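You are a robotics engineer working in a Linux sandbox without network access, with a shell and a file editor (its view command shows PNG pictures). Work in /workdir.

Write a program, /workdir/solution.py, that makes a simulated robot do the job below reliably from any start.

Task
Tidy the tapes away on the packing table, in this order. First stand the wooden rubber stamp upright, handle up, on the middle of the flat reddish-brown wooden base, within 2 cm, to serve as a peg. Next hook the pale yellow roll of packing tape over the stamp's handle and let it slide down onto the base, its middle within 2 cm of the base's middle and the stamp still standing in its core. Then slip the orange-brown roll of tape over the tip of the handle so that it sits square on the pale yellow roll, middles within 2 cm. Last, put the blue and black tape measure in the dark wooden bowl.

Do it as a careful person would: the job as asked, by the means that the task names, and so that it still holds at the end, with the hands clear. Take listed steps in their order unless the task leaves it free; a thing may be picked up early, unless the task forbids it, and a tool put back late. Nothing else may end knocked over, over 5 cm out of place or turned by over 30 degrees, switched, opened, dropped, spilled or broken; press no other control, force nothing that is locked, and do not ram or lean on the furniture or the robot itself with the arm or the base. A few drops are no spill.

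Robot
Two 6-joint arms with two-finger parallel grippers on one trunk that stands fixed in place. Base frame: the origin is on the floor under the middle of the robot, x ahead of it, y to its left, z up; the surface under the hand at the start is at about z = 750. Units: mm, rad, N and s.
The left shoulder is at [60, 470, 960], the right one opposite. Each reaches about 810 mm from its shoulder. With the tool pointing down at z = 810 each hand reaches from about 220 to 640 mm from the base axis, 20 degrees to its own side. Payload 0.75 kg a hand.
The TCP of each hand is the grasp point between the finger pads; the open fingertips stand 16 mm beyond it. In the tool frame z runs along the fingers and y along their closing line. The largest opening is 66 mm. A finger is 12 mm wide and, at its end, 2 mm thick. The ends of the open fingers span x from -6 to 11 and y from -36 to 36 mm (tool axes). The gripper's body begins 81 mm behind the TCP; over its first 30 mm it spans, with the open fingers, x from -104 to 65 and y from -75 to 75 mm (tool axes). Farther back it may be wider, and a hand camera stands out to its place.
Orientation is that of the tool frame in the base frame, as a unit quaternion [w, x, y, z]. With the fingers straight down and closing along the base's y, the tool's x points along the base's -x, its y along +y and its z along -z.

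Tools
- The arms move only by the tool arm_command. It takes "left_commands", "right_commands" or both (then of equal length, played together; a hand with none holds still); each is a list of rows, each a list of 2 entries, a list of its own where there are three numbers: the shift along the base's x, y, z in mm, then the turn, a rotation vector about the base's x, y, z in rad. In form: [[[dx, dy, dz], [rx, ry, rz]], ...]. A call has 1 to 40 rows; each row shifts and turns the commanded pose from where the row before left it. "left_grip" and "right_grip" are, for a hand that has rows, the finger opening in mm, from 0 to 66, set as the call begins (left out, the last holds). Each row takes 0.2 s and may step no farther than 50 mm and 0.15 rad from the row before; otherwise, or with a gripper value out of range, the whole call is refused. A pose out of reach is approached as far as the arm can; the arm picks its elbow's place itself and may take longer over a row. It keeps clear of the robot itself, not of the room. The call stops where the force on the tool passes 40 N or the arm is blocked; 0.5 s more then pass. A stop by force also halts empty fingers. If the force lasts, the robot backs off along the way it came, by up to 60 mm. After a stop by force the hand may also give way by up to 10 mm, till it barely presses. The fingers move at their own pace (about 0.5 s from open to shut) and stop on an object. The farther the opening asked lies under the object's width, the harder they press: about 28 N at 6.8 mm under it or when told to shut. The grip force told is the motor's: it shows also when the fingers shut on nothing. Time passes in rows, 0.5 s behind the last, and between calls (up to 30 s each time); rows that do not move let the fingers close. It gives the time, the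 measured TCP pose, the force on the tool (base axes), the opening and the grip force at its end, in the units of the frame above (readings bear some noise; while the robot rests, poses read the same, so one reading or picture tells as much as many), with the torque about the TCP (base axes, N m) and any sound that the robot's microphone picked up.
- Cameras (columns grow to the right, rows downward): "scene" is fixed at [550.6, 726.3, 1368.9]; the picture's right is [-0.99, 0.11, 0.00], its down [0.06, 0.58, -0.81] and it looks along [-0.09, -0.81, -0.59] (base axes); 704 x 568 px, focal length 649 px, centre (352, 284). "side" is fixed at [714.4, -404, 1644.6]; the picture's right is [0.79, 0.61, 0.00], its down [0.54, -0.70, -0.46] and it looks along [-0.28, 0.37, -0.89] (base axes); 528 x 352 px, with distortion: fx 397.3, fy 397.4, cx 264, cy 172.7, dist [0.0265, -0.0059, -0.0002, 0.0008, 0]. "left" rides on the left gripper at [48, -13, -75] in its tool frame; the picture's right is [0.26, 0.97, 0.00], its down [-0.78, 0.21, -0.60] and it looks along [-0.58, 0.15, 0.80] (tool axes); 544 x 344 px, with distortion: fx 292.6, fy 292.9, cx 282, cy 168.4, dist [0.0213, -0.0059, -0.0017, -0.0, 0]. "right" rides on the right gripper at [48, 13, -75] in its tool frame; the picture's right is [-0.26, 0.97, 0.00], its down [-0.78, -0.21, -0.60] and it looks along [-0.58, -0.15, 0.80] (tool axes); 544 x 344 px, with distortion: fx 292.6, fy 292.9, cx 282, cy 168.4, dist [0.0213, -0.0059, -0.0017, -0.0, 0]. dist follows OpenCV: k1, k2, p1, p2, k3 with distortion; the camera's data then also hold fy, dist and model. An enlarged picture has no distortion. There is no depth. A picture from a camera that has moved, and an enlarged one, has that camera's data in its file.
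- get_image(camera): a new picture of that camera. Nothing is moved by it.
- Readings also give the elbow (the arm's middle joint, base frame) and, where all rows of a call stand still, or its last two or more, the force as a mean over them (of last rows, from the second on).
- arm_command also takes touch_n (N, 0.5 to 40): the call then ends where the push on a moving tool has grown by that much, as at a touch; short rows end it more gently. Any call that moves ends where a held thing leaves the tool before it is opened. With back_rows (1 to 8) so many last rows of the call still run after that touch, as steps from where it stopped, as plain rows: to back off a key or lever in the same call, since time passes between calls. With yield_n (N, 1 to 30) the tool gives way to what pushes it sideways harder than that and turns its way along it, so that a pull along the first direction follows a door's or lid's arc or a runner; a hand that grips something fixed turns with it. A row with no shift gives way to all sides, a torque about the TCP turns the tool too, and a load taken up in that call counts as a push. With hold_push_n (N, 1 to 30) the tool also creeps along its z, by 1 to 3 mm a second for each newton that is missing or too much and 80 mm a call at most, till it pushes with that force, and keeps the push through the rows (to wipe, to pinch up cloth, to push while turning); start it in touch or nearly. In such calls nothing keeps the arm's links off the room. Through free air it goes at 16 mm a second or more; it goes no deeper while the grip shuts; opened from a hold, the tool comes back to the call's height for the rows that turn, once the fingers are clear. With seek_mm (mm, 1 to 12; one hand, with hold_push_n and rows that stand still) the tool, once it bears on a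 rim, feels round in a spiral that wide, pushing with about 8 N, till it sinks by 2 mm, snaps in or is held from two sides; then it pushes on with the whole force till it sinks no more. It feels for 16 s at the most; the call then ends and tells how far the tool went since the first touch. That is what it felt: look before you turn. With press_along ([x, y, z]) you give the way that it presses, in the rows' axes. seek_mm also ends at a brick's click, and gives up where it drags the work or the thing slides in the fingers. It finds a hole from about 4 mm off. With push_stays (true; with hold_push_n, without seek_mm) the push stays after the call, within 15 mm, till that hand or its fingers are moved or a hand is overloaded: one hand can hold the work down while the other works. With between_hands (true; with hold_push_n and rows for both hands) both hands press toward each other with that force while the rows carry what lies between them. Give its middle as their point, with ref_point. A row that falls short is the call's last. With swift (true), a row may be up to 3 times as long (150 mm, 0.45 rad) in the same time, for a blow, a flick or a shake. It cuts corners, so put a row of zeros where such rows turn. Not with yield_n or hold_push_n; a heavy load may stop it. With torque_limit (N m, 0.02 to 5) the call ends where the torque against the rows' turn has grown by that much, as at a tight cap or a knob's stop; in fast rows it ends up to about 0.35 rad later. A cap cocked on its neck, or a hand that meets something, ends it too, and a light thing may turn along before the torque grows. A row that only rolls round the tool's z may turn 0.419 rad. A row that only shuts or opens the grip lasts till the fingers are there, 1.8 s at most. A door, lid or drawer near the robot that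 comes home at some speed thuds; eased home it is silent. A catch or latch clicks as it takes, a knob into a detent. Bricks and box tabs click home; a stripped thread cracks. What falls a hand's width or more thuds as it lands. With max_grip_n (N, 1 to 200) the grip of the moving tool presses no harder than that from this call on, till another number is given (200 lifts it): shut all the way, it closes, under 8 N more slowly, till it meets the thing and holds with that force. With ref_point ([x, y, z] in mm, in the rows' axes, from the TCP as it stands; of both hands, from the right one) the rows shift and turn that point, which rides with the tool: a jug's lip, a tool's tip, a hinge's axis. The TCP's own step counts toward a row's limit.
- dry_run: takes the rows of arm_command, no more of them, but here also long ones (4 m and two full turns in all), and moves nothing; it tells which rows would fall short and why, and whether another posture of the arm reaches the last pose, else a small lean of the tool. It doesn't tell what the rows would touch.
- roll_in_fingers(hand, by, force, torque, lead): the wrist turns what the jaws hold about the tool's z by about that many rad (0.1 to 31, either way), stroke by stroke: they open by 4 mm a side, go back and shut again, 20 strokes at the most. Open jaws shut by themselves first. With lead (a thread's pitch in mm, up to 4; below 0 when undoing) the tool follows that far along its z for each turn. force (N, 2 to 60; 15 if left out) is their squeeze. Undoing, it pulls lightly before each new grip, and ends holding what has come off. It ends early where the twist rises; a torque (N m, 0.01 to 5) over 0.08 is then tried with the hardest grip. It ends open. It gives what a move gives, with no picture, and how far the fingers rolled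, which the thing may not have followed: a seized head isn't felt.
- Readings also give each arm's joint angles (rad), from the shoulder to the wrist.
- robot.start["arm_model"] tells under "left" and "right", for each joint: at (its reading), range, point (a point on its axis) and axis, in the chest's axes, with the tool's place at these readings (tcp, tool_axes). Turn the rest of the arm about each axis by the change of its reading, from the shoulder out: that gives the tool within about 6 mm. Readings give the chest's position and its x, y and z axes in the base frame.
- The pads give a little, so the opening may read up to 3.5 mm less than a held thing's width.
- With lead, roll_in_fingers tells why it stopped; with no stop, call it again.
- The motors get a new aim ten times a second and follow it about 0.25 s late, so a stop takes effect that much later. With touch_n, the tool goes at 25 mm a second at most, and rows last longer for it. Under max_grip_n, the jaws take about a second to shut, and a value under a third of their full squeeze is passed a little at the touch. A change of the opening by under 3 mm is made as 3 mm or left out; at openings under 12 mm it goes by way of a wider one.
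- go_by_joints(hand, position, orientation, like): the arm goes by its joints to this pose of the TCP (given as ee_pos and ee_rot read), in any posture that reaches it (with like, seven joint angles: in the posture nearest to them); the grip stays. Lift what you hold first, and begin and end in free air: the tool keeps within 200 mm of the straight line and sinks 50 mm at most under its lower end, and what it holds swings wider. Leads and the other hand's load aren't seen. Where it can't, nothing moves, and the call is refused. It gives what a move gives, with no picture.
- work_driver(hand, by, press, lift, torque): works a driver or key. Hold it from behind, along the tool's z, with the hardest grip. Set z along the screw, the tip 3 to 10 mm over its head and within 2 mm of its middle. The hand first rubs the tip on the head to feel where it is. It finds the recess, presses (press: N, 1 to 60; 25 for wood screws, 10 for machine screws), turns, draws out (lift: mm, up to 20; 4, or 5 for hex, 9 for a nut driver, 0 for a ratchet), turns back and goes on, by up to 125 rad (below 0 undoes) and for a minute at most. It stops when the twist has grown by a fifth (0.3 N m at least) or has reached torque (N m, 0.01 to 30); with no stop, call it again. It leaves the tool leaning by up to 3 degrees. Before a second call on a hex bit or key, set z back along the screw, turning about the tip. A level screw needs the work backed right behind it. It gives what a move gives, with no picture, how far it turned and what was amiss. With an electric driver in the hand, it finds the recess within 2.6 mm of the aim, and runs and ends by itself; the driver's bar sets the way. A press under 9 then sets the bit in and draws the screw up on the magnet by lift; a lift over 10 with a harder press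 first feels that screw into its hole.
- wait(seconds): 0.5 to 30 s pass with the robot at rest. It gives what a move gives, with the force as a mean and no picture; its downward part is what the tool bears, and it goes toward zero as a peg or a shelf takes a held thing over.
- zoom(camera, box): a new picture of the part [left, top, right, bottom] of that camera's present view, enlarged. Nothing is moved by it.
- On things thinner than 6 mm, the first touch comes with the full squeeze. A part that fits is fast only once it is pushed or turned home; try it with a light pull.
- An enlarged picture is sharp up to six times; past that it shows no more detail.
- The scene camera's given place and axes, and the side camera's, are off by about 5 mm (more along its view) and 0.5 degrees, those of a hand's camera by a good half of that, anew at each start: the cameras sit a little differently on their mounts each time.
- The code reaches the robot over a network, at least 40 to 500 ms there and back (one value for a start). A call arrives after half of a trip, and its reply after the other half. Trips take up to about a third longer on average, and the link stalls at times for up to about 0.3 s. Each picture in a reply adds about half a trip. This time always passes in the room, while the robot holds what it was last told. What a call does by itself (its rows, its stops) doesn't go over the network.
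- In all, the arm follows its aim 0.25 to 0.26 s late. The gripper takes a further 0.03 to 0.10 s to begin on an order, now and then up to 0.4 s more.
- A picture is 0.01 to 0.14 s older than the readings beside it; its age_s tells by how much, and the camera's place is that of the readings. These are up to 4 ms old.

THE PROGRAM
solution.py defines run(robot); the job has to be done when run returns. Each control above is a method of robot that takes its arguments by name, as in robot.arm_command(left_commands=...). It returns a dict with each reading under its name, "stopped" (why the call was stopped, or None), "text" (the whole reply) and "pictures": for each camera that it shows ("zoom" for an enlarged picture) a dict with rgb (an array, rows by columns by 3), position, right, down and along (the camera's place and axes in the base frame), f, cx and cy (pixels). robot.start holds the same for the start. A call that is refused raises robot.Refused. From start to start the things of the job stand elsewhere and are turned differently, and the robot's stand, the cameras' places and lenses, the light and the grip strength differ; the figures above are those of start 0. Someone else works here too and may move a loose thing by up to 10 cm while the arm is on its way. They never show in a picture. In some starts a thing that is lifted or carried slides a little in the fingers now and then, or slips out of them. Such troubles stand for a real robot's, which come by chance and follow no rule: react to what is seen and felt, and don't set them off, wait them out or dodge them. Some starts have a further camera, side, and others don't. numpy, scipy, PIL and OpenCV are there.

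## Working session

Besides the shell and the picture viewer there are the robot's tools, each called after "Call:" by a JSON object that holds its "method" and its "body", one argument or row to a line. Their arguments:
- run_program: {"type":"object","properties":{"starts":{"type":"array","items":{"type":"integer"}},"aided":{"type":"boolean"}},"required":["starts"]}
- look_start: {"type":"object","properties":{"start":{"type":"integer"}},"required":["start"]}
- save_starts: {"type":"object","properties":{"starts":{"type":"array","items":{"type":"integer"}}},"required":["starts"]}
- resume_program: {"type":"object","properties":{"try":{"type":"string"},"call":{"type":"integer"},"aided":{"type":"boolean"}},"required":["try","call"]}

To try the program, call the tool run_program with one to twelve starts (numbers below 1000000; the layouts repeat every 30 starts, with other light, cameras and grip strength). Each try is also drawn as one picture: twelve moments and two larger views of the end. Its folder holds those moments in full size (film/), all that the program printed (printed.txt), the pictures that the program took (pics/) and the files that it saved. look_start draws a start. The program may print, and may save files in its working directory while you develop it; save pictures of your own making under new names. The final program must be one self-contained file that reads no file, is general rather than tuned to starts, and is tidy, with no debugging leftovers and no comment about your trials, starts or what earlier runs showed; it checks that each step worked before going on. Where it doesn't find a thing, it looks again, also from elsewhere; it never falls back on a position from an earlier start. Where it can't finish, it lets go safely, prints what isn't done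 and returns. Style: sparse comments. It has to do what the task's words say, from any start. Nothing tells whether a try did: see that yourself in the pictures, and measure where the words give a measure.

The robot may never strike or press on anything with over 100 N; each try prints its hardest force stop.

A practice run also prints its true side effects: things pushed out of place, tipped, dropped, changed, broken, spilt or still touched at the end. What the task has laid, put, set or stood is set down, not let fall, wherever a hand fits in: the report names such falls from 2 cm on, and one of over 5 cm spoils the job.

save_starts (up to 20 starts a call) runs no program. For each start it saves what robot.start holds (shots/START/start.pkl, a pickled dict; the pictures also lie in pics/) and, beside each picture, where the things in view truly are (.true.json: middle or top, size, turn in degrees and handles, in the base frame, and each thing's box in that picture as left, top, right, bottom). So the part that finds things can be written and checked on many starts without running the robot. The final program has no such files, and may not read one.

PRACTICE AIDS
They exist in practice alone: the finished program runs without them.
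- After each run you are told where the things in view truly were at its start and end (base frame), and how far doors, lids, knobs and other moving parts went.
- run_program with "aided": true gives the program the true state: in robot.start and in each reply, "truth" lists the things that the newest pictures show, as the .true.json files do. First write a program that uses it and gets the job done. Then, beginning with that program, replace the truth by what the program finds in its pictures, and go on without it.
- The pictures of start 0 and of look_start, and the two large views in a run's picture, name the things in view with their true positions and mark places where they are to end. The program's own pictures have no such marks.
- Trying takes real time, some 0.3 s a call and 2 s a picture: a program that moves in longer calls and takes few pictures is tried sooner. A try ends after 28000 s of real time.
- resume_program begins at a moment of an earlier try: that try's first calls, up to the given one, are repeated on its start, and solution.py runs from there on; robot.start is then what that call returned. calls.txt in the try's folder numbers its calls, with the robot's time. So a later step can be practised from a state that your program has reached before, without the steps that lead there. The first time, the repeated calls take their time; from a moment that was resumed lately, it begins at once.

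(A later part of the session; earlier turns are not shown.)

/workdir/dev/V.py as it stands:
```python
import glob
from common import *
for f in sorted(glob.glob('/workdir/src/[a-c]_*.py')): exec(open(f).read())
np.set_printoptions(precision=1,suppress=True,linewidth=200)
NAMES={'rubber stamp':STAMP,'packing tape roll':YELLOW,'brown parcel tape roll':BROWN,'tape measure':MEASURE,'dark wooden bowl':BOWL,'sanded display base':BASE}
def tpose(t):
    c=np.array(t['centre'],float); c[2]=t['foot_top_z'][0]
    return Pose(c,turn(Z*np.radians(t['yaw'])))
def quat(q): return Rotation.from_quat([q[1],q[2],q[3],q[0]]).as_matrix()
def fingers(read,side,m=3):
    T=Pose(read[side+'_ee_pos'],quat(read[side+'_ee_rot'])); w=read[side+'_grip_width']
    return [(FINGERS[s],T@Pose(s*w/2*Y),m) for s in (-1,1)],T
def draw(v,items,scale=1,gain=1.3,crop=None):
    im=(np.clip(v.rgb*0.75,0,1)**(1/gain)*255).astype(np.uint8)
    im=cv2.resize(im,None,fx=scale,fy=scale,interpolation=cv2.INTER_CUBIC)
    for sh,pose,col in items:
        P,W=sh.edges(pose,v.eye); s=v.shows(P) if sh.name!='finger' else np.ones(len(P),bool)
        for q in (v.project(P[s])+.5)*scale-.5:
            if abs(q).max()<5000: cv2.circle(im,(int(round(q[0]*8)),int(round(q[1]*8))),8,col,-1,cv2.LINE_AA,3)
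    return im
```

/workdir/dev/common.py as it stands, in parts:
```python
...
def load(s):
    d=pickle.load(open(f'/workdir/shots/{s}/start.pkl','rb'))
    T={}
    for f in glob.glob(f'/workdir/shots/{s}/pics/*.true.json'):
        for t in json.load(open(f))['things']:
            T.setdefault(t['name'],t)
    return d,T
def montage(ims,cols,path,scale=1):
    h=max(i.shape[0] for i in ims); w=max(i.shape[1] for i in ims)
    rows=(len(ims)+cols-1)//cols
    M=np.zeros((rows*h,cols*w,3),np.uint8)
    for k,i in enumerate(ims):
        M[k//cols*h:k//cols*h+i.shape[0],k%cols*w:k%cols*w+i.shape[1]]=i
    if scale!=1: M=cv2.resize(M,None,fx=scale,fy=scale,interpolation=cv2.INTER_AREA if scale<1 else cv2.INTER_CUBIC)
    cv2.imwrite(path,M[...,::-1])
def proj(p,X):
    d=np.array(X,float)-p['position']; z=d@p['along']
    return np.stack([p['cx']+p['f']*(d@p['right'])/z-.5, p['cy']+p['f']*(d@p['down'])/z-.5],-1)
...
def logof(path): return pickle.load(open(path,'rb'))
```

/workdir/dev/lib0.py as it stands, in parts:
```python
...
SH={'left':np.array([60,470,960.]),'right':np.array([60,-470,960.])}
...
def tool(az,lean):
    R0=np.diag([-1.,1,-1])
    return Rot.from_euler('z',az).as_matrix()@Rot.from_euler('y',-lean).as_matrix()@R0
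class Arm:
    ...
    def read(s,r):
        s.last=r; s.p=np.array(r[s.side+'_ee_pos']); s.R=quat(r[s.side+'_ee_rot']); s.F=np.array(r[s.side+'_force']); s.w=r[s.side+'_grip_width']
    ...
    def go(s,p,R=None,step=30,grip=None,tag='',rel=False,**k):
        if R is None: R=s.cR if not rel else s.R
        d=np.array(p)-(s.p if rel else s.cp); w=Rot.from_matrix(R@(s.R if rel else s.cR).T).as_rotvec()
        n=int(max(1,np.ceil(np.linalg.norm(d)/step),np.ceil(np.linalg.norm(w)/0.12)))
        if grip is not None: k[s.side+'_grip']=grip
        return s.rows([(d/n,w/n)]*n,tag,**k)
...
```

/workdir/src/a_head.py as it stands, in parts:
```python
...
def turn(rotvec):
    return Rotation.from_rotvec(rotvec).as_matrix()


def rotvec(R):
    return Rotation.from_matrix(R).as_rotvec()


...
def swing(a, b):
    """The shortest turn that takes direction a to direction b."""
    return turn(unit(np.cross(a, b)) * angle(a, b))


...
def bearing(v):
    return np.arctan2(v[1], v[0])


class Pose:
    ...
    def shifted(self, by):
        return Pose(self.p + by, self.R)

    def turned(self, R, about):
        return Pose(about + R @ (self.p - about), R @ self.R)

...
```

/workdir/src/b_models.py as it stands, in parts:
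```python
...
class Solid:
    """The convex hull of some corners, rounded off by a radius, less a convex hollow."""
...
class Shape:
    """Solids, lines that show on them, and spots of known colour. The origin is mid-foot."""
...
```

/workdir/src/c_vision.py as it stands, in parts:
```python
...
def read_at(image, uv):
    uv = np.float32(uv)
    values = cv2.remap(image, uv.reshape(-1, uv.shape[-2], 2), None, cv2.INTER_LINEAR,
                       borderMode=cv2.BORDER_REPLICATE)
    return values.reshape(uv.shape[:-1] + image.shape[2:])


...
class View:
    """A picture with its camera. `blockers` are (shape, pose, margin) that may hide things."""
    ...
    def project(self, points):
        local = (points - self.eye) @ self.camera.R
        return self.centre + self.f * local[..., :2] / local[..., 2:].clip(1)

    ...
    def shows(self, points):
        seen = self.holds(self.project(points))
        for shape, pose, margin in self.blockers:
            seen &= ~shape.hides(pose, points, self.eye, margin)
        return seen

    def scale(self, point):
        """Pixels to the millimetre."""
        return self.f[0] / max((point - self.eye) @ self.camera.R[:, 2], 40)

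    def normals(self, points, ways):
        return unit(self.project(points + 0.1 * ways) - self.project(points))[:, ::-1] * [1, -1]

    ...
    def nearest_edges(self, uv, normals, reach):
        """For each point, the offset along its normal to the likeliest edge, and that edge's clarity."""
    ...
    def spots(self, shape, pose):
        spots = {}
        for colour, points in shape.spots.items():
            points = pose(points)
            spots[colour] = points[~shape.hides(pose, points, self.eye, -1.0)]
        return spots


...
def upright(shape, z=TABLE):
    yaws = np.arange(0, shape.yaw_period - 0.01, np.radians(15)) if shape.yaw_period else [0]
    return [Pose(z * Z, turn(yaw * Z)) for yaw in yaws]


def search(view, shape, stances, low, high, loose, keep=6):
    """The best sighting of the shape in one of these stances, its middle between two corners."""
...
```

```bash
cd /workdir/dev; cat > t3.py <<'E'
from V import *
ims=[]; cols={}
for s in (4,28,35):
    o=logof('../runs/006_start%d/log.pkl'%s); _,T=load(s)
    for r in o:
        if r['tag'] in NAMES and 'side' in r:
            sh=NAMES[r['tag']]; bl,Tt=fingers(r['read'],r['side']); v=View(r['pic'],blockers=bl); tp=tpose(T[r['tag']])
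            g=search(v,sh,upright(sh),tp.p-60,tp.p+60,[50,50,15,.07,.07,.3])
            g=fit(v,sh,g.pose,[50,50,15,.07,.07,.3])
            C=swing(g.pose.up,Z)
            if sh.yaw_period:
                dy=(bearing((C@g.pose.R@tp.R.T)[:,0])+np.pi/2)%np.pi-np.pi/2
            else: dy=0
            rel=C@(g.pose(sh.middle)-Tt.p); true_tcp=tp(sh.middle)-rel
            Rz=turn(-bearing(Tt.R[:,1])*Z+np.pi/2*Z)
            print(s,r['side'][0],'%-13s'%sh.name,'tilt(rad,tan)',np.degrees(Rz@rotvec(C))[:2],'yaw %.1f'%-np.degrees(dy),'tcp err',Rz@(true_tcp-Tt.p),'%.2f %.2f %.2f'%(g.outline,g.colour,g.in_view))
            for c,p in v.spots(sh,g.pose).items():
                p=p[v.shows(p)]
                if len(p): cols.setdefault(c,[]).append(read_at(v.cache['logs'],v.project(p)))
            if s==35: ims.append(draw(v,[(sh,g.pose,(0,255,0))]+[(a,b,(255,0,0)) for a,b,_ in bl]))
for c in cols: print(c,[[round(float(q),2) for q in row] for row in np.percentile(np.vstack(cols[c]),[5,25,50,75,95],axis=0).T])
montage(ims[1::2],3,'a.png',1)
E
python3 t3.py
```

```text
4 r stamp         tilt(rad,tan) [0.9 2. ] yaw -0.1 tcp err [-0.5 -5.4 -3. ] 0.83 0.59 1.00
4 r stamp         tilt(rad,tan) [0.8 1.8] yaw 0.1 tcp err [-0.8 -6.1 -4.4] 0.80 0.57 1.00
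4 r yellow roll   tilt(rad,tan) [0.2 1.6] yaw -0.0 tcp err [-3.2 -7.6 -5. ] 0.81 0.95 0.96
4 r yellow roll   tilt(rad,tan) [0.4 1.2] yaw -0.0 tcp err [-4.  -9.2 -5.4] 0.88 0.95 0.86
4 r base          tilt(rad,tan) [-2.   4.1] yaw -0.3 tcp err [ 4.1 -1.1 -0.6] 0.83 0.91 0.93
4 r base          tilt(rad,tan) [-0.8  2.9] yaw -0.3 tcp err [-0.5 -6.8 -3.4] 0.85 0.90 0.86
4 l base          tilt(rad,tan) [ 1.  -0.1] yaw 0.2 tcp err [ 6.2  4.9 -2. ] 0.93 0.84 0.87
4 l base          tilt(rad,tan) [ 1.  -0.5] yaw 0.1 tcp err [ 5.6  2.6 -2.4] 0.93 0.81 0.75
4 l brown roll    tilt(rad,tan) [ 2.  -1.1] yaw -0.0 tcp err [ 4.2  2.  -4.2] 0.84 0.75 1.00
4 l brown roll    tilt(rad,tan) [ 1.6 -1.1] yaw -0.0 tcp err [ 4.   1.7 -4.4] 0.82 0.74 0.94
4 l tape measure  tilt(rad,tan) [-0.8 -4.8] yaw -0.5 tcp err [-8.   9.2 -6.9] 0.69 0.76 1.00
4 l tape measure  tilt(rad,tan) [ 2.9 -0.3] yaw -0.2 tcp err [ 1.7 -0.1 -1. ] 0.75 0.74 1.00
4 l bowl          tilt(rad,tan) [ 0.1 -0.5] yaw -0.0 tcp err [ 5.2  7.1 -1.6] 0.83 0.84 0.90
4 l bowl          tilt(rad,tan) [-1.2 -4.6] yaw -0.0 tcp err [-3.3  7.6 -6.6] 0.66 0.85 0.86
28 r stamp         tilt(rad,tan) [-4.4  0.7] yaw 2.5 tcp err [ 1.6 -5.4  9.4] 0.78 0.61 1.00
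28 r stamp         tilt(rad,tan) [-4.   0.4] yaw 2.8 tcp err [ 0.6 -2.2  6.8] 0.79 0.62 1.00
28 r yellow roll   tilt(rad,tan) [-4.9 -0.1] yaw -0.0 tcp err [0.8 0.9 5.3] 0.78 0.96 0.93
28 r yellow roll   tilt(rad,tan) [-4.6 -0.2] yaw -0.0 tcp err [1.  2.3 4.1] 0.80 0.95 0.92
28 r base          tilt(rad,tan) [-3.6  2.8] yaw 2.8 tcp err [ 9.  -0.8 10. ] 0.94 0.91 0.87
28 r base          tilt(rad,tan) [-6.1  2.7] yaw 2.8 tcp err [7.9 7.  5.1] 0.80 0.92 0.77
28 l base          tilt(rad,tan) [4.8 0.8] yaw 1.1 tcp err [  8.  -19.1  -3.9] 0.75 0.84 0.92
28 l base          tilt(rad,tan) [3.5 5. ] yaw -0.7 tcp err [ 12.9 -13.3   4.9] 0.67 0.83 0.83
28 l brown roll    tilt(rad,tan) [-0.1 -0.5] yaw -0.0 tcp err [-1.6 -4.8  2.6] 0.90 0.79 1.00
28 l brown roll    tilt(rad,tan) [-0.2 -0.7] yaw -0.0 tcp err [-2.2 -4.   2.5] 0.90 0.76 1.00
28 l tape measure  tilt(rad,tan) [ 1.1 -1.8] yaw -2.7 tcp err [-7.8 -8.8  1.5] 0.87 0.91 1.00
28 l tape measure  tilt(rad,tan) [-0.7 -2.9] yaw -2.3 tcp err [-7.7 -3.   1.5] 0.80 0.90 1.00
28 l bowl          tilt(rad,tan) [-1.3 -1. ] yaw -0.0 tcp err [-3.6 -1.6 -0.3] 0.80 0.80 1.00
28 l bowl          tilt(rad,tan) [-1.6  0.1] yaw -0.0 tcp err [-1.1 -1.9  2.2] 0.75 0.76 0.82
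35 r stamp         tilt(rad,tan) [ 0.4 -0.6] yaw 0.4 tcp err [3.6 2.1 4.7] 0.84 0.58 1.00
35 r stamp         tilt(rad,tan) [ 0.4 -0.7] yaw 0.4 tcp err [3.3 1.9 3.5] 0.83 0.59 1.00
35 r yellow roll   tilt(rad,tan) [-0.1 -1.1] yaw -0.0 tcp err [3.5 5.6 3.3] 0.83 0.97 1.00
35 r yellow roll   tilt(rad,tan) [ 0.2 -1.6] yaw -0.0 tcp err [2.9 4.4 2.7] 0.88 0.97 0.96
35 r base          tilt(rad,tan) [-1.9 -0.2] yaw 0.9 tcp err [ 6.2 12.   3.7] 0.94 0.92 1.00
35 r base          tilt(rad,tan) [ 0.  -1.5] yaw 1.1 tcp err [2.8 5.2 2.8] 0.98 0.91 0.83
35 l base          tilt(rad,tan) [-1.5 -0. ] yaw 1.3 tcp err [-2.1  3.9 -0.4] 0.93 0.77 0.87
35 l base          tilt(rad,tan) [-1.2 -0.1] yaw 1.7 tcp err [-2.6  4.3 -0.3] 0.96 0.77 0.82
35 l brown roll    tilt(rad,tan) [-1.3 -0.2] yaw -0.0 tcp err [-2.1  1.8 -1.6] 0.83 0.73 1.00
35 l brown roll    tilt(rad,tan) [-1.3 -0.3] yaw -0.0 tcp err [-2.3  2.4 -1.3] 0.85 0.73 0.94
35 l tape measure  tilt(rad,tan) [-0.5 -1.6] yaw 0.9 tcp err [-5.5 -2.7 -2.8] 0.79 0.86 1.00
35 l tape measure  tilt(rad,tan) [-4.5 -0.5] yaw 2.1 tcp err [-4.5  6.8  0.2] 0.69 0.86 1.00
35 l bowl          tilt(rad,tan) [-2.7 -0.9] yaw -0.0 tcp err [-1.9  3.9 -2.8] 0.78 0.82 0.99
35 l bowl          tilt(rad,tan) [-2.3 -0.2] yaw -0.0 tcp err [-0.6  2.1 -0.5] 0.82 0.81 0.79
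beech [[0.11, 0.2, 0.24, 0.27, 0.29], [0.12, 0.25, 0.33, 0.39, 0.44], [-0.97, -0.69, -0.45, -0.34, -0.16]]
yellow [[0.04, 0.08, 0.09, 0.09, 0.1], [0.13, 0.45, 0.49, 0.51, 0.53], [-0.54, -0.43, -0.4, -0.38, -0.15]]
print [[0.12, 0.18, 0.28, 0.34, 0.38], [-0.15, -0.13, -0.11, -0.04, 0.14], [-1.08, -0.89, -0.71, -0.45, -0.29]]
teak [[0.31, 0.34, 0.36, 0.38, 0.4], [0.22, 0.28, 0.32, 0.36, 0.43], [-1.08, -0.98, -0.9, -0.84, -0.76]]
orange [[-0.04, 0.13, 0.3, 0.35, 0.37], [-0.02, 0.11, 0.4, 0.58, 0.66], [-0.78, -0.62, -0.54, -0.3, 0.37]]
blue [[-0.27, -0.17, -0.1, -0.05, 0.12], [-0.47, -0.37, -0.27, -0.16, 0.12], [-1.82, -1.25, -0.98, -0.83, -0.42]]
black [[-0.03, 0.01, 0.02, 0.04, 0.09], [-0.07, 0.01, 0.03, 0.05, 0.12], [-1.85, -1.45, -1.06, -0.87, -0.61]]
dark wood [[0.21, 0.28, 0.31, 0.35, 0.43], [0.08, 0.16, 0.19, 0.24, 0.3], [-3.29, -2.31, -1.74, -1.54, -1.27]]
```

View /workdir/dev/a.png

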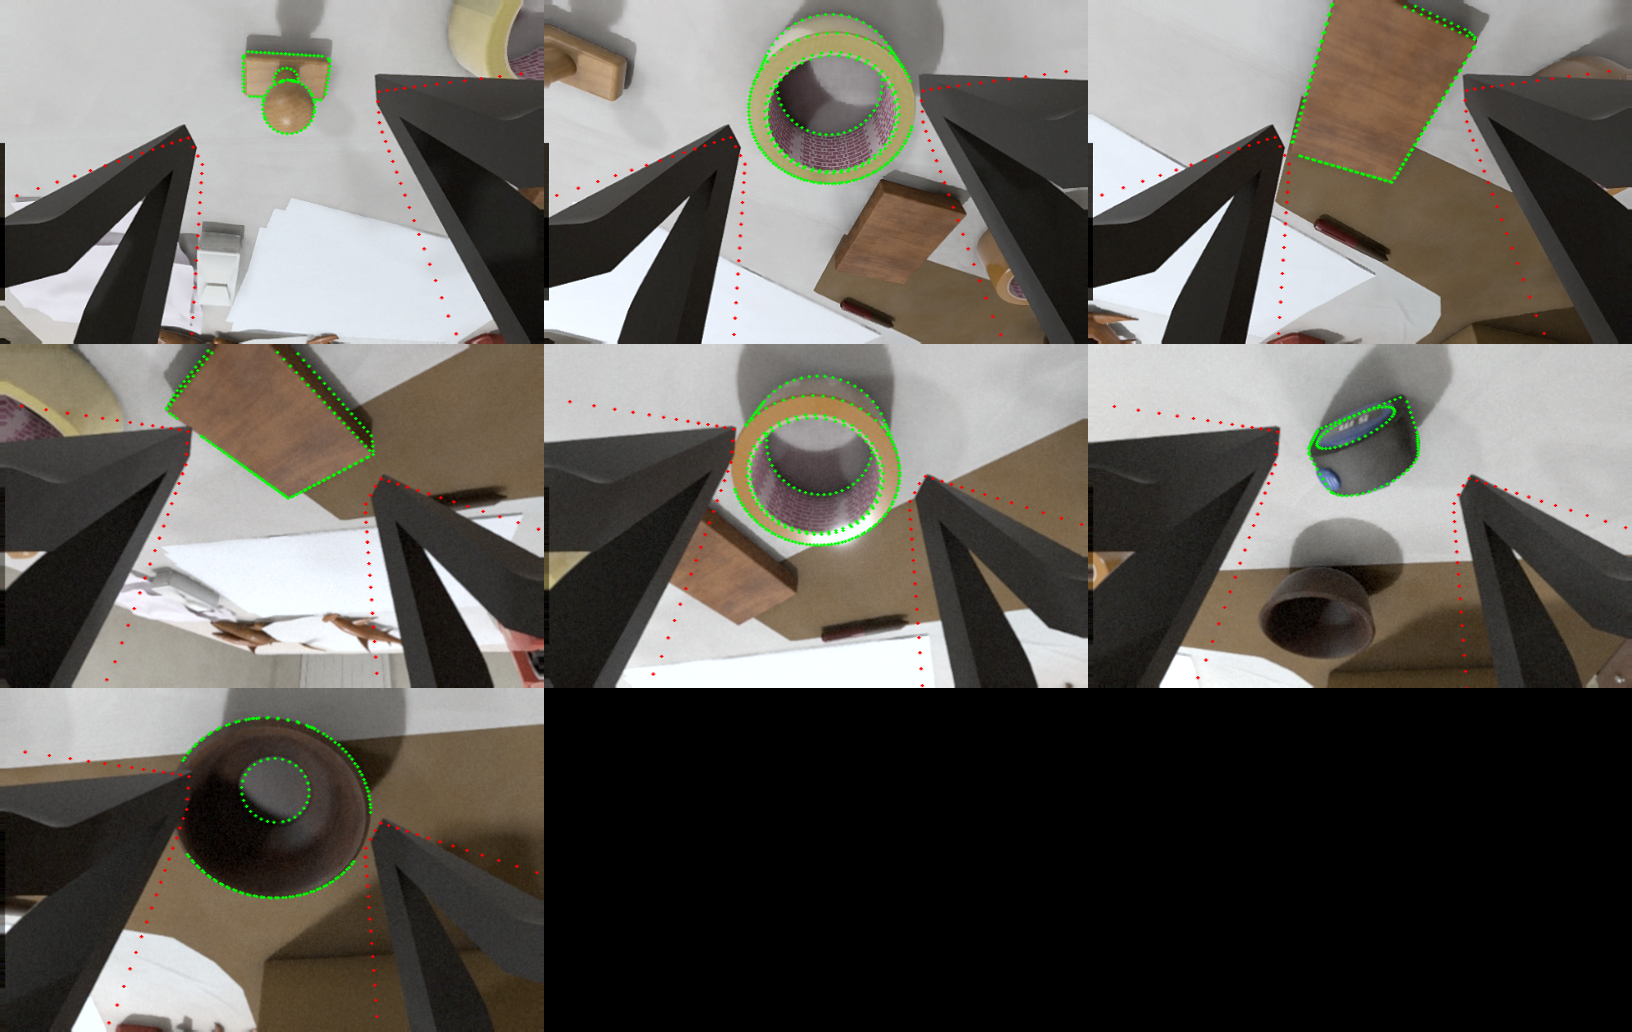

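```bash
cd /workdir/dev; cat > t4.py <<'E'
from V import *
ims=[]
for side in ('left','right'):
    A=[]
    for s in range(40):
        d,T=load(s); bl,Tt=fingers(d,side); v=View(d['pictures'][side],blockers=bl)
        A.append(v.rgb)
    v.rgb=np.median(A,0)*1.3
    ims.append(draw(v,[(a,b,(255,0,0)) for a,b,_ in bl],scale=1.7,gain=1.6))
    v.rgb=A[5]
    ims.append(draw(v,[(a,b,(255,0,0)) for a,b,_ in bl],scale=1.7,gain=1.6))
    print(Tt.inv()(v.eye),(Tt.inv()@v.camera).R.T.round(3).tolist())
montage(ims,2,'a.png',1)
E
python3 t4.py
```

```text
[ 46.9 -12.6 -74.4] [[0.255, 0.967, 0.001], [-0.776, 0.205, -0.597], [-0.577, 0.152, 0.802]]
[ 47.4  12.2 -74.3] [[-0.257, 0.966, 0.0], [-0.777, -0.206, -0.595], [-0.575, -0.153, 0.804]]
```

View /workdir/dev/a.png

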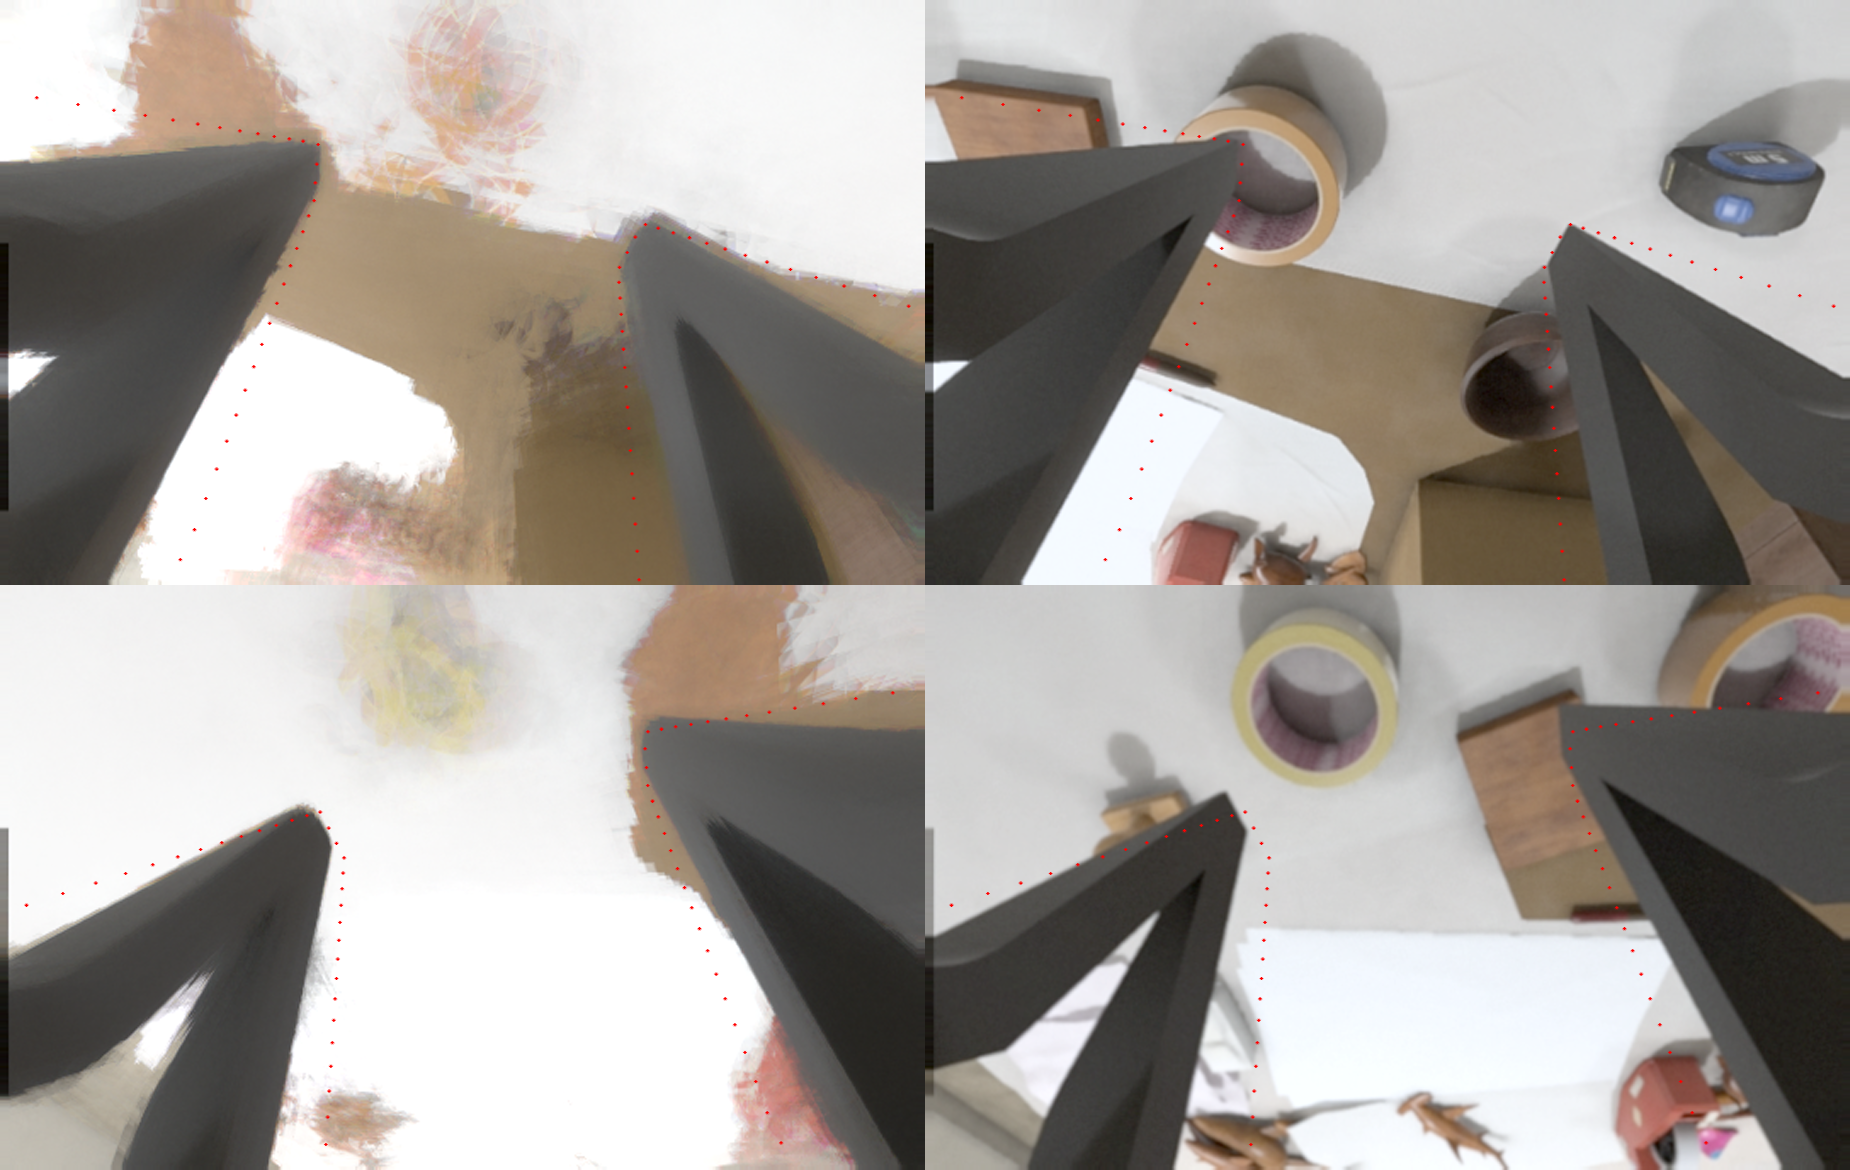

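```bash
cd /workdir/dev; cat > t5.py <<'E'
from V import *
from scipy.spatial import cKDTree
vs=[];M={'left':[],'right':[]}
for s in range(40):
    d,T=load(s)
    for side in M:
        bl,Tt=fingers(d,side); v=View(d['pictures'][side]); vs.append((v,Tt,d[side+'_grip_width'],side))
        m=Tt.inv()@v.camera; M[side].append(np.r_[m.p,np.degrees(rotvec(m.R)),v.f[0],v.size,d[side+'_grip_width']])
for k in M: print(k,np.mean(M[k],0),np.std(M[k],0))
def mk(q,w):
    secs=[(16,q[0],q[1],0,q[2]),(-25,q[3],q[4],q[5],q[6])]
    sol=[Solid([[x,sg*(y+w/2),z] for z,x0,x1,y0,y1 in secs for x in (x0,x1) for y in (y0,y1)]) for sg in (-1,1)]
    return Shape('finger',sol,[],{},0,0,0,step=1.5)
class S2:
    def __init__(s,sh): s.sh=sh; s.middle=np.zeros(3); s.spots={}
    def edges(s,pose,eye):
        P,W=s.sh.edges(pose,eye); k=pose.inv()(P)[:,2]>-24.5
        return P[k],W[k]
    def hides(s,*a): return s.sh.hides(*a)
q0=np.array([-4,6,1.5,-20,19,3.5,19.]); q=q0.copy(); poses=[t for _,t,_,_ in vs]
for it,reach in enumerate((4,4,3,3,2,2,1.5,1,1,1)):
    A=[];B=[];W=[];E=[]
    sh=S2(mk(q,66)); alts=[S2(mk(q+.2*e,66)) for e in np.eye(len(q))]
    for i,(v,Tt,w,side) in enumerate(vs):
        g=fit(v,sh,Tt,[3,3,3,1e-4,1e-4,1e-4],reaches=(4,3,2,reach,reach)); pose=g.pose; poses[i]=pose; E.append(np.r_[Tt.inv()(pose.p),g.outline])
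    E=np.array(E); mean=np.median(E[:,:3],0); mean[1]=0
    for i,(v,Tt,w,side) in enumerate(vs):
        pose=poses[i]@Pose(-mean*[1,0,0])
        P,Wy=sh.edges(pose,v.eye); s=v.shows(P); P=P[s]; n=v.normals(P,Wy[s]); uv=v.project(P); k=v.scale(pose.p)
        off,cl=v.nearest_edges(uv,n,reach*k); D=[]
        for a in alts:
            P2,W2=a.edges(pose,v.eye); d,j=cKDTree(np.c_[P2,3*W2]).query(np.c_[P,3*Wy[s]]); n2=v.normals(P2,W2)[j]
            dd=np.sum((v.project(P2[j])-uv)*n2,1)*np.sign(np.sum(n2*n,1))/k/0.2; D.append(np.where(abs(dd)<2.5,dd,0))
        A.append(np.array(D).T);B.append(off/k);W.append(cl/(1+(off/k/(reach/2))**2)**2)
    A=np.vstack(A);B=np.concatenate(B);W=np.concatenate(W)
    q=q+np.linalg.solve(A.T*W@A+3*np.eye(len(q)),A.T@(W*B)-1*(q-q0))
print(q.round(2).tolist(),np.sqrt(np.sum(W*B*B)/W.sum()).round(2))
for k in (0,1): print(E[k::2].mean(0),E[k::2].std(0),abs(E[k::2]).max(0),np.sort(E[k::2,3])[:5].round(2).tolist())
montage([draw(vs[i][0],[(mk(q,66),poses[i],(255,0,0))],gain=1.6) for i in (0,1,10,11,70,71)],3,'a.png')
E
python3 t5.py
```

```text
left [ 48.4 -12.8 -74.6 -31.1 -23.9  72.5 292.6 544.  344.   66. ] [1.  0.9 0.3 0.1 0.1 0.  0.  0.  0.  0.1]
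right [ 48.2  12.9 -74.2 -25.7 -33.4 100.8 292.6 544.  344.   66. ] [0.6 0.5 0.2 0.1 0.1 0.1 0.  0.  0.  0.1]
[-0.32, 9.94, 2.23, -15.86, 18.2, 4.47, 20.14] 0.13
[-0.5  0.1 -1.7  0.8] [2.1 1.3 3.1 0.2] [ 4.4  2.8 12.1  1. ] [0.42, 0.44, 0.45, 0.5, 0.5]
[ 0.1  0.2 -1.7  0.9] [2.  1.3 3.4 0.2] [4.1 2.5 9.3 1. ] [0.42, 0.43, 0.43, 0.48, 0.57]
```

View /workdir/dev/a.png

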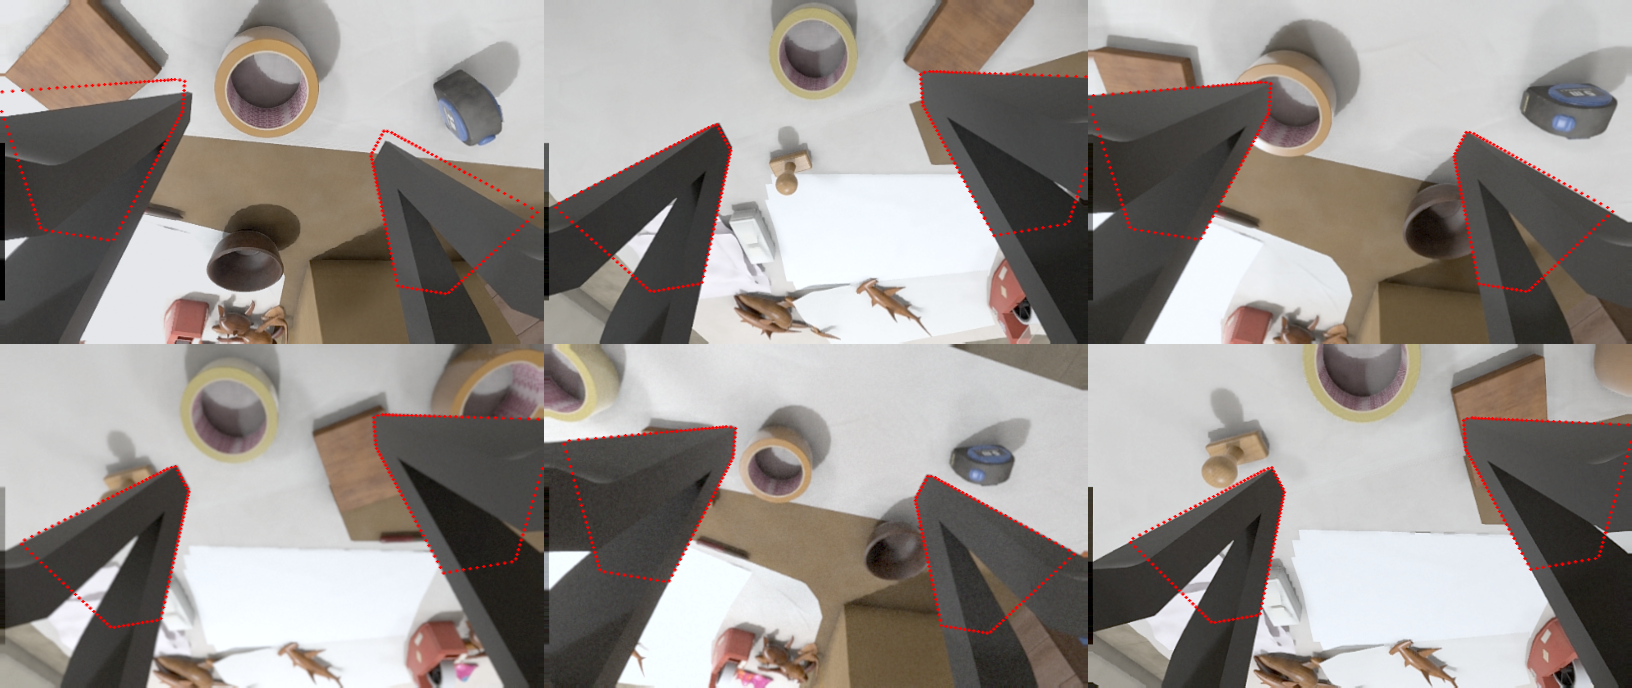

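```bash
cd /workdir/dev; python3 - <<'E'
s=open('t5.py').read()
s=s.replace("secs=[(16,","secs=[(q[7],").replace("q0=np.array([-4,6,1.5,-20,19,3.5,19.])","q0=np.array([-.3,9.9,2.2,-15.9,18.2,4.5,20.1,15])")
s=s.replace("g=fit(v,sh,Tt,[3,3,3,1e-4,1e-4,1e-4],reaches=(4,3,2,reach,reach)); pose","g=max((fit(v,sh,p0,[3,3,3,1e-4,1e-4,1e-4],reaches=(3,2,1,1)) for p0 in ([Tt.shifted(v.camera.R@[a,b,0]) for a in (-2,2) for b in (-4,0,4)] if it==0 else [poses[i]])),key=lambda g:g.outline); pose")
s=s.replace("mean*[1,0,0]","mean*[1,0,1]*0.5").replace("(4,4,3,3,2,2,1.5,1,1,1)","(2,2,2,2,2,2,1.5,1.5,1,1,1,1)")
open('t5.py','w').write(s)
E
python3 t5.py
```

```text
left [ 48.4 -12.8 -74.6 -31.1 -23.9  72.5 292.6 544.  344.   66. ] [1.  0.9 0.3 0.1 0.1 0.  0.  0.  0.  0.1]
right [ 48.2  12.9 -74.2 -25.7 -33.4 100.8 292.6 544.  344.   66. ] [0.6 0.5 0.2 0.1 0.1 0.1 0.  0.  0.  0.1]
[-1.16, 8.6, 2.05, -16.01, 16.7, 4.11, 20.21, 15.78] 0.11
[-0.1  0.1 -0.1  0.9] [2.6 2.  2.7 0.1] [5.4 4.9 7.2 1. ] [0.71, 0.76, 0.83, 0.89, 0.9]
[ 0.6  0.2 -0.3  0.9] [2.6 1.7 2.9 0.1] [7.7 4.  7.2 1. ] [0.59, 0.65, 0.7, 0.74, 0.84]
```

```bash
cd /workdir; cat > solution.py <<'E'
import sys,io,contextlib; sys.path.insert(0,'/workdir/dev')
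from lib0 import *
def run(robot):
    rec=[]; rng=np.random.default_rng(1)
    with contextlib.redirect_stdout(io.StringIO()):
        arms={s:Arm(robot,s,[]) for s in SH}
        for s,a in arms.items(): a.go([300,470*(1 if s=='left' else -1),1050],tool(0,0))
        for s,a in arms.items():
            sg=1 if s=='left' else -1
            for c,lean in (([340,330*sg,920],0),([430,20*sg,920],.35)):
                c=np.array(c,float); d=c-SH[s]; R=tool(np.arctan2(d[1],d[0]),lean)
                a.go(c,R)
                for i in range(16):
                    p0,R0=a.p,a.R
                    r=a.go(c+rng.uniform(-20,20,3),Rot.from_rotvec(rng.uniform(-.06,.06,3)).as_matrix()@R,step=15)
                    rec.append(dict(s=s,cp=a.cp,cR=a.cR,p0=p0,R0=R0,p=a.p,R=a.R,q=r[s+'_joint angles'],w=np.r_[r[s+'_force'],r[s+'_ft_torque']],lean=lean))
            a.go([300,470*sg,1050],tool(0,0))
    pickle.dump((rec,robot.start['arm_model']),open('log.pkl','wb'))
E
```

```text
(no output)
```

Call:
{"method": "run_program", "body": {
  "starts": [2,17]
}}

```text
start 2: the program ran to its end; ended at 90 s after 72 calls; force stops 0; side effects: none; picture: runs/008_start2/film.png
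truly, at the start (base frame, mm): rubber stamp middle [310.0, -276.0, 789.0], turned 90.0 degrees; sanded display base middle [332.0, 77.0, 760.0], turned -54.0 degrees; packing tape roll middle [309.0, -151.0, 774.0], turned 25.0 degrees; brown parcel tape roll middle [343.0, 331.0, 774.0], turned -22.0 degrees; tape measure middle [489.0, 472.0, 783.0], turned -15.0 degrees; wood bowl top [629.0, 259.0, 757.0], turned 30.0 degrees; dark wooden bowl middle [629.0, 259.0, 778.0], turned 30.0 degrees; dark red pen middle [577.0, 113.0, 757.0], turned 78.0 degrees
truly, at the end (base frame, mm): rubber stamp middle [310.0, -276.0, 789.0], turned 90.0 degrees; sanded display base middle [332.0, 77.0, 760.0], turned -54.0 degrees; packing tape roll middle [309.0, -151.0, 774.0], turned 25.0 degrees; brown parcel tape roll middle [343.0, 331.0, 774.0], turned -22.0 degrees; tape measure middle [489.0, 472.0, 783.0], turned -15.0 degrees; wood bowl top [629.0, 259.0, 757.0], turned 30.0 degrees; pale pink wrapping sheet middle [632.0, -430.0, 755.0], its own corners [[753.0, -499.0, 751.0], [743.0, -342.0, 763.0], [513.0, -361.0, 758.0], [523.0, -515.0, 756.0]], 100% lying open

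start 17: the program ran to its end; ended at 100 s after 72 calls; force stops 0; side effects: none; picture: runs/008_start17/film.png
truly, at the start (base frame, mm): rubber stamp middle [462.0, -245.0, 789.0], turned 90.0 degrees; sanded display base middle [422.0, 3.0, 760.0], turned -103.0 degrees; packing tape roll middle [347.0, -176.0, 774.0], turned -103.0 degrees; brown parcel tape roll middle [433.0, 134.0, 774.0], turned 103.0 degrees; tape measure middle [419.0, 372.0, 783.0], turned -14.0 degrees; wood bowl top [554.0, 316.0, 757.0], turned 10.0 degrees; dark wooden bowl middle [554.0, 316.0, 778.0], turned 10.0 degrees; dark red pen middle [577.0, 63.0, 757.0], turned 78.0 degrees
truly, at the end (base frame, mm): rubber stamp middle [462.0, -245.0, 789.0], turned 90.0 degrees; sanded display base middle [422.0, 3.0, 760.0], turned -103.0 degrees; packing tape roll middle [347.0, -176.0, 774.0], turned -103.0 degrees; brown parcel tape roll middle [433.0, 134.0, 774.0], turned 103.0 degrees; tape measure middle [419.0, 372.0, 783.0], turned -14.0 degrees; wood bowl top [554.0, 316.0, 757.0], turned 10.0 degrees; dark wooden bowl middle [554.0, 316.0, 778.0], turned 10.0 degrees; carving wrapped in paper middle [625.0, -363.0, 766.0], turned 174.0 degrees; pale pink wrapping sheet middle [632.0, -480.0, 755.0], its own corners [[753.0, -549.0, 751.0], [743.0, -392.0, 763.0], [513.0, -411.0, 758.0], [523.0, -565.0, 756.0]], 100% lying open
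```

```bash
cd /workdir/dev; cat > t6.py <<'E'
from V import *
def chain(m,q):
    T=Pose(); pts=[];ax=[]
    for p,a,at,qq in zip(m['point'],m['axis'],m['at'],q):
        p=np.array(p)+[0,0,960];a=np.array(a)
        if not a.any(): continue
        pts.append(T(p)); ax.append(T.R@a); T=T@Pose().turned(turn(a*(qq-at)),p)
    return np.array(pts),np.array(ax),T(np.array(m['tcp'])+[0,0,960])
for s in (2,17):
    rec,model=logof('../runs/008_start%d/log.pkl'%s)
    for side in ('left','right'):
        for big in (0,1):
            E=[];D=[];TQ=[];fk=[]
            for r in rec:
                if r['s']!=side or (r['lean']>0)!=big: continue
                pts,ax,tcp=chain(model[side],r['q']); J=np.vstack([np.cross(ax,r['p']-pts).T,ax.T]); fk.append(tcp-r['p'])
                E.append(np.linalg.solve(J,np.r_[r['cp']-r['p'],rotvec(r['cR']@r['R'].T)]))
                D.append(np.linalg.solve(J,np.r_[r['p']-r['p0'],rotvec(r['R']@r['R0'].T)]))
                TQ.append(J.T@(r['w']*[1e-3,1e-3,1e-3,1,1,1]))
            E=np.array(E)*1e3;D=np.array(D)*1e3;TQ=np.array(TQ)
            print(s,side,big,'fk',abs(np.array(fk)).max().round(1),' | '.join('%.0f±%.0f %.0f±%.0f'%(E[D[:,j]>5,j].mean(),E[D[:,j]>5,j].std(),E[D[:,j]<-5,j].mean(),E[D[:,j]<-5,j].std()) for j in range(6)))
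            if s==2 and side=='left':
                print(np.c_[D[:8,:3],E[:8,:3],TQ[:8,:3]])
E
python3 t6.py
```

```text
2 left 0 fk 0.5 9±3 3±5 | 18±7 -7±3 | 3±4 -18±4 | -4±2 -12±4 | 1±2 -7±4 | 16±5 5±6
[[ -13.1    7.6   34.1    4.9   18.7    4.     0.3   -1.8   -2.5]
 [ -23.9   37.7  -81.2   -1.9   19.5  -18.7    0.4    1.1    4.7]
 [  21.5  -53.1  111.5   10.5  -11.8    7.2   -0.5   -0.5   -4.6]
 [  43.1    0.6  -54.8   11.5   -8.   -10.    -0.1    2.6    2.6]
 [ -68.1   23.8  -23.1   -3.8   22.7  -17.     0.5    1.4    5.3]
 [  95.2   30.6  -46.6    7.8   23.   -18.5   -0.4    1.1    4.3]
 [ -64.2  -55.8  101.1   -0.6   -5.9    5.7    0.1   -0.5   -4.7]
 [  26.4   33.9 -106.6    5.5   21.6  -14.9   -0.1    1.3    5. ]]
2 left 1 fk 0.7 8±2 -0±1 | 12±5 -33±4 | -9±9 -33±8 | -6±3 -16±5 | 18±8 10±4 | 18±5 6±4
[[  17.7   -0.2   35.6   12.4  -19.1   -3.7   -0.5   -1.8   -5.2]
 [ -43.2    8.2  -80.5   -0.6   11.2  -37.4    0.3    2.5    5.9]
 [  16.7   42.9  -11.2    6.4   16.6  -24.1    0.1   -3.3   -2.5]
 [  17.1   28.7  -63.2    3.4   13.7  -37.7   -0.     2.7    6.8]
 [ -21.9  -72.8  137.4   -0.3  -32.7   -9.8    0.2   -1.2   -6.3]
 [  59.5    2.2    0.2    8.2    5.8  -15.4   -0.1   -3.    -3.2]
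 [ -63.3   49.2 -161.5    0.9   11.6  -32.4    0.4    3.     7. ]
 [  14.3    5.5  105.7    8.8    4.7  -23.5    0.    -3.1   -3.9]]
2 right 0 fk 0.5 21±3 14±3 | 26±10 -3±4 | 9±5 -10±3 | -18±4 -26±2 | -16±3 -29±4 | 31±6 23±6
2 right 1 fk 0.8 11±1 6±1 | 9±15 -29±4 | -5±8 -22±6 | -25±2 -32±2 | 3±4 -11±6 | 30±3 20±3
17 left 0 fk 0.4 12±3 4±4 | 22±1 -6±4 | 11±4 -5±3 | -11±3 -21±2 | -9±4 -20±3 | 20±5 10±5
17 left 1 fk 0.9 10±1 5±1 | 6±10 -36±1 | 3±6 -16±7 | -19±3 -24±4 | 5±4 -8±7 | 23±4 16±3
17 right 0 fk 0.7 15±2 7±2 | 20±10 -6±2 | 3±2 -13±3 | -15±3 -22±3 | -3±3 -14±4 | 26±3 13±4
17 right 1 fk 0.8 9±2 1±1 | 2±14 -34±3 | -3±7 -21±6 | -18±3 -26±3 | 8±4 -5±6 | 24±3 13±3
```

```bash
cd /workdir/dev; python3 -c "
from common import *
d,T=load(11); p=d['pictures']['scene']
def rect(p,o,ex,ey,xr,yr,s):
    xs=np.arange(xr[0],xr[1],1/s); ys=np.arange(yr[1],yr[0],-1/s)
    X=np.array(o)+xs[None,:,None]*np.array(ex)+ys[:,None,None]*np.array(ey)
    uv=proj(p,X).astype(np.float32); im=cv2.remap(p['rgb'],uv[...,0],uv[...,1],cv2.INTER_CUBIC); im=(255*(im/255.)**.7).astype(np.uint8)
    for x in range(xr[0],xr[1],100): u=int((x-xr[0])*s); cv2.line(im,(u,0),(u,9999),(0,255,0),1); cv2.putText(im,str(x),(u+1,12),0,.4,(255,0,0),1)
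    for y in range(yr[0],yr[1],100): v=int((yr[1]-y)*s); cv2.line(im,(0,v),(9999,v),(0,255,0),1); cv2.putText(im,str(y),(1,v),0,.4,(255,0,0),1)
    return im
a=rect(p,[0,0,750],[1,0,0],[0,1,0],(100,1100),(-700,900),.5)
d2,T2=load(23); b=rect(d2['pictures']['scene'],[0,0,750],[1,0,0],[0,1,0],(100,1100),(-700,900),.5)
c=rect(p,[0,310,0],[1,0,0],[0,0,1],(400,1100),(600,1300),.7)
print(T['dark red pen']['centre'],T2['dark red pen']['centre'])
montage([a,b,c],3,'a.png')
for s in range(30):
    d,T=load(s)
    if 'dark red pen' in T: print(s,np.array(T['dark red pen']['centre'][:2])-[577,63],(np.array(T['wood bowl']['top'])-T['dark red pen']['centre'])[:2]+[577,63],end=';')
"
```

```text
[577.0, 63.0, 757.0] [577.0, 13.0, 757.0]
0 [  50. -100.] [639. 211.];1 [  0. -50.] [580. 200.];2 [ 0. 50.] [629. 209.];3 [-50.   0.] [497. 403.];4 [  0. -50.] [555. 308.];5 [ 50. -50.] [470. 355.];6 [  50. -100.] [560. 199.];7 [ 50. -50.] [541. 235.];8 [ 50. -50.] [509. 333.];9 [  0. -50.] [482. 347.];10 [  0. -50.] [558. 280.];11 [0. 0.] [578. 342.];12 [ 50. -50.] [418. 314.];13 [0. 0.] [561. 415.];14 [ 50. -50.] [549. 359.];15 [  0. -50.] [531. 216.];16 [ 50. -50.] [528. 285.];17 [0. 0.] [554. 316.];18 [50.  0.] [553. 252.];19 [ 50. -50.] [572. 333.];20 [ 50. -50.] [573. 231.];21 [0. 0.] [521. 277.];22 [50.  0.] [541. 248.];23 [  0. -50.] [543. 218.];24 [ 50. -50.] [626. 207.];25 [   0. -100.] [570. 323.];26 [0. 0.] [572. 201.];28 [ -50. -100.] [558. 266.];29 [  0. -50.] [664. 220.];
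```

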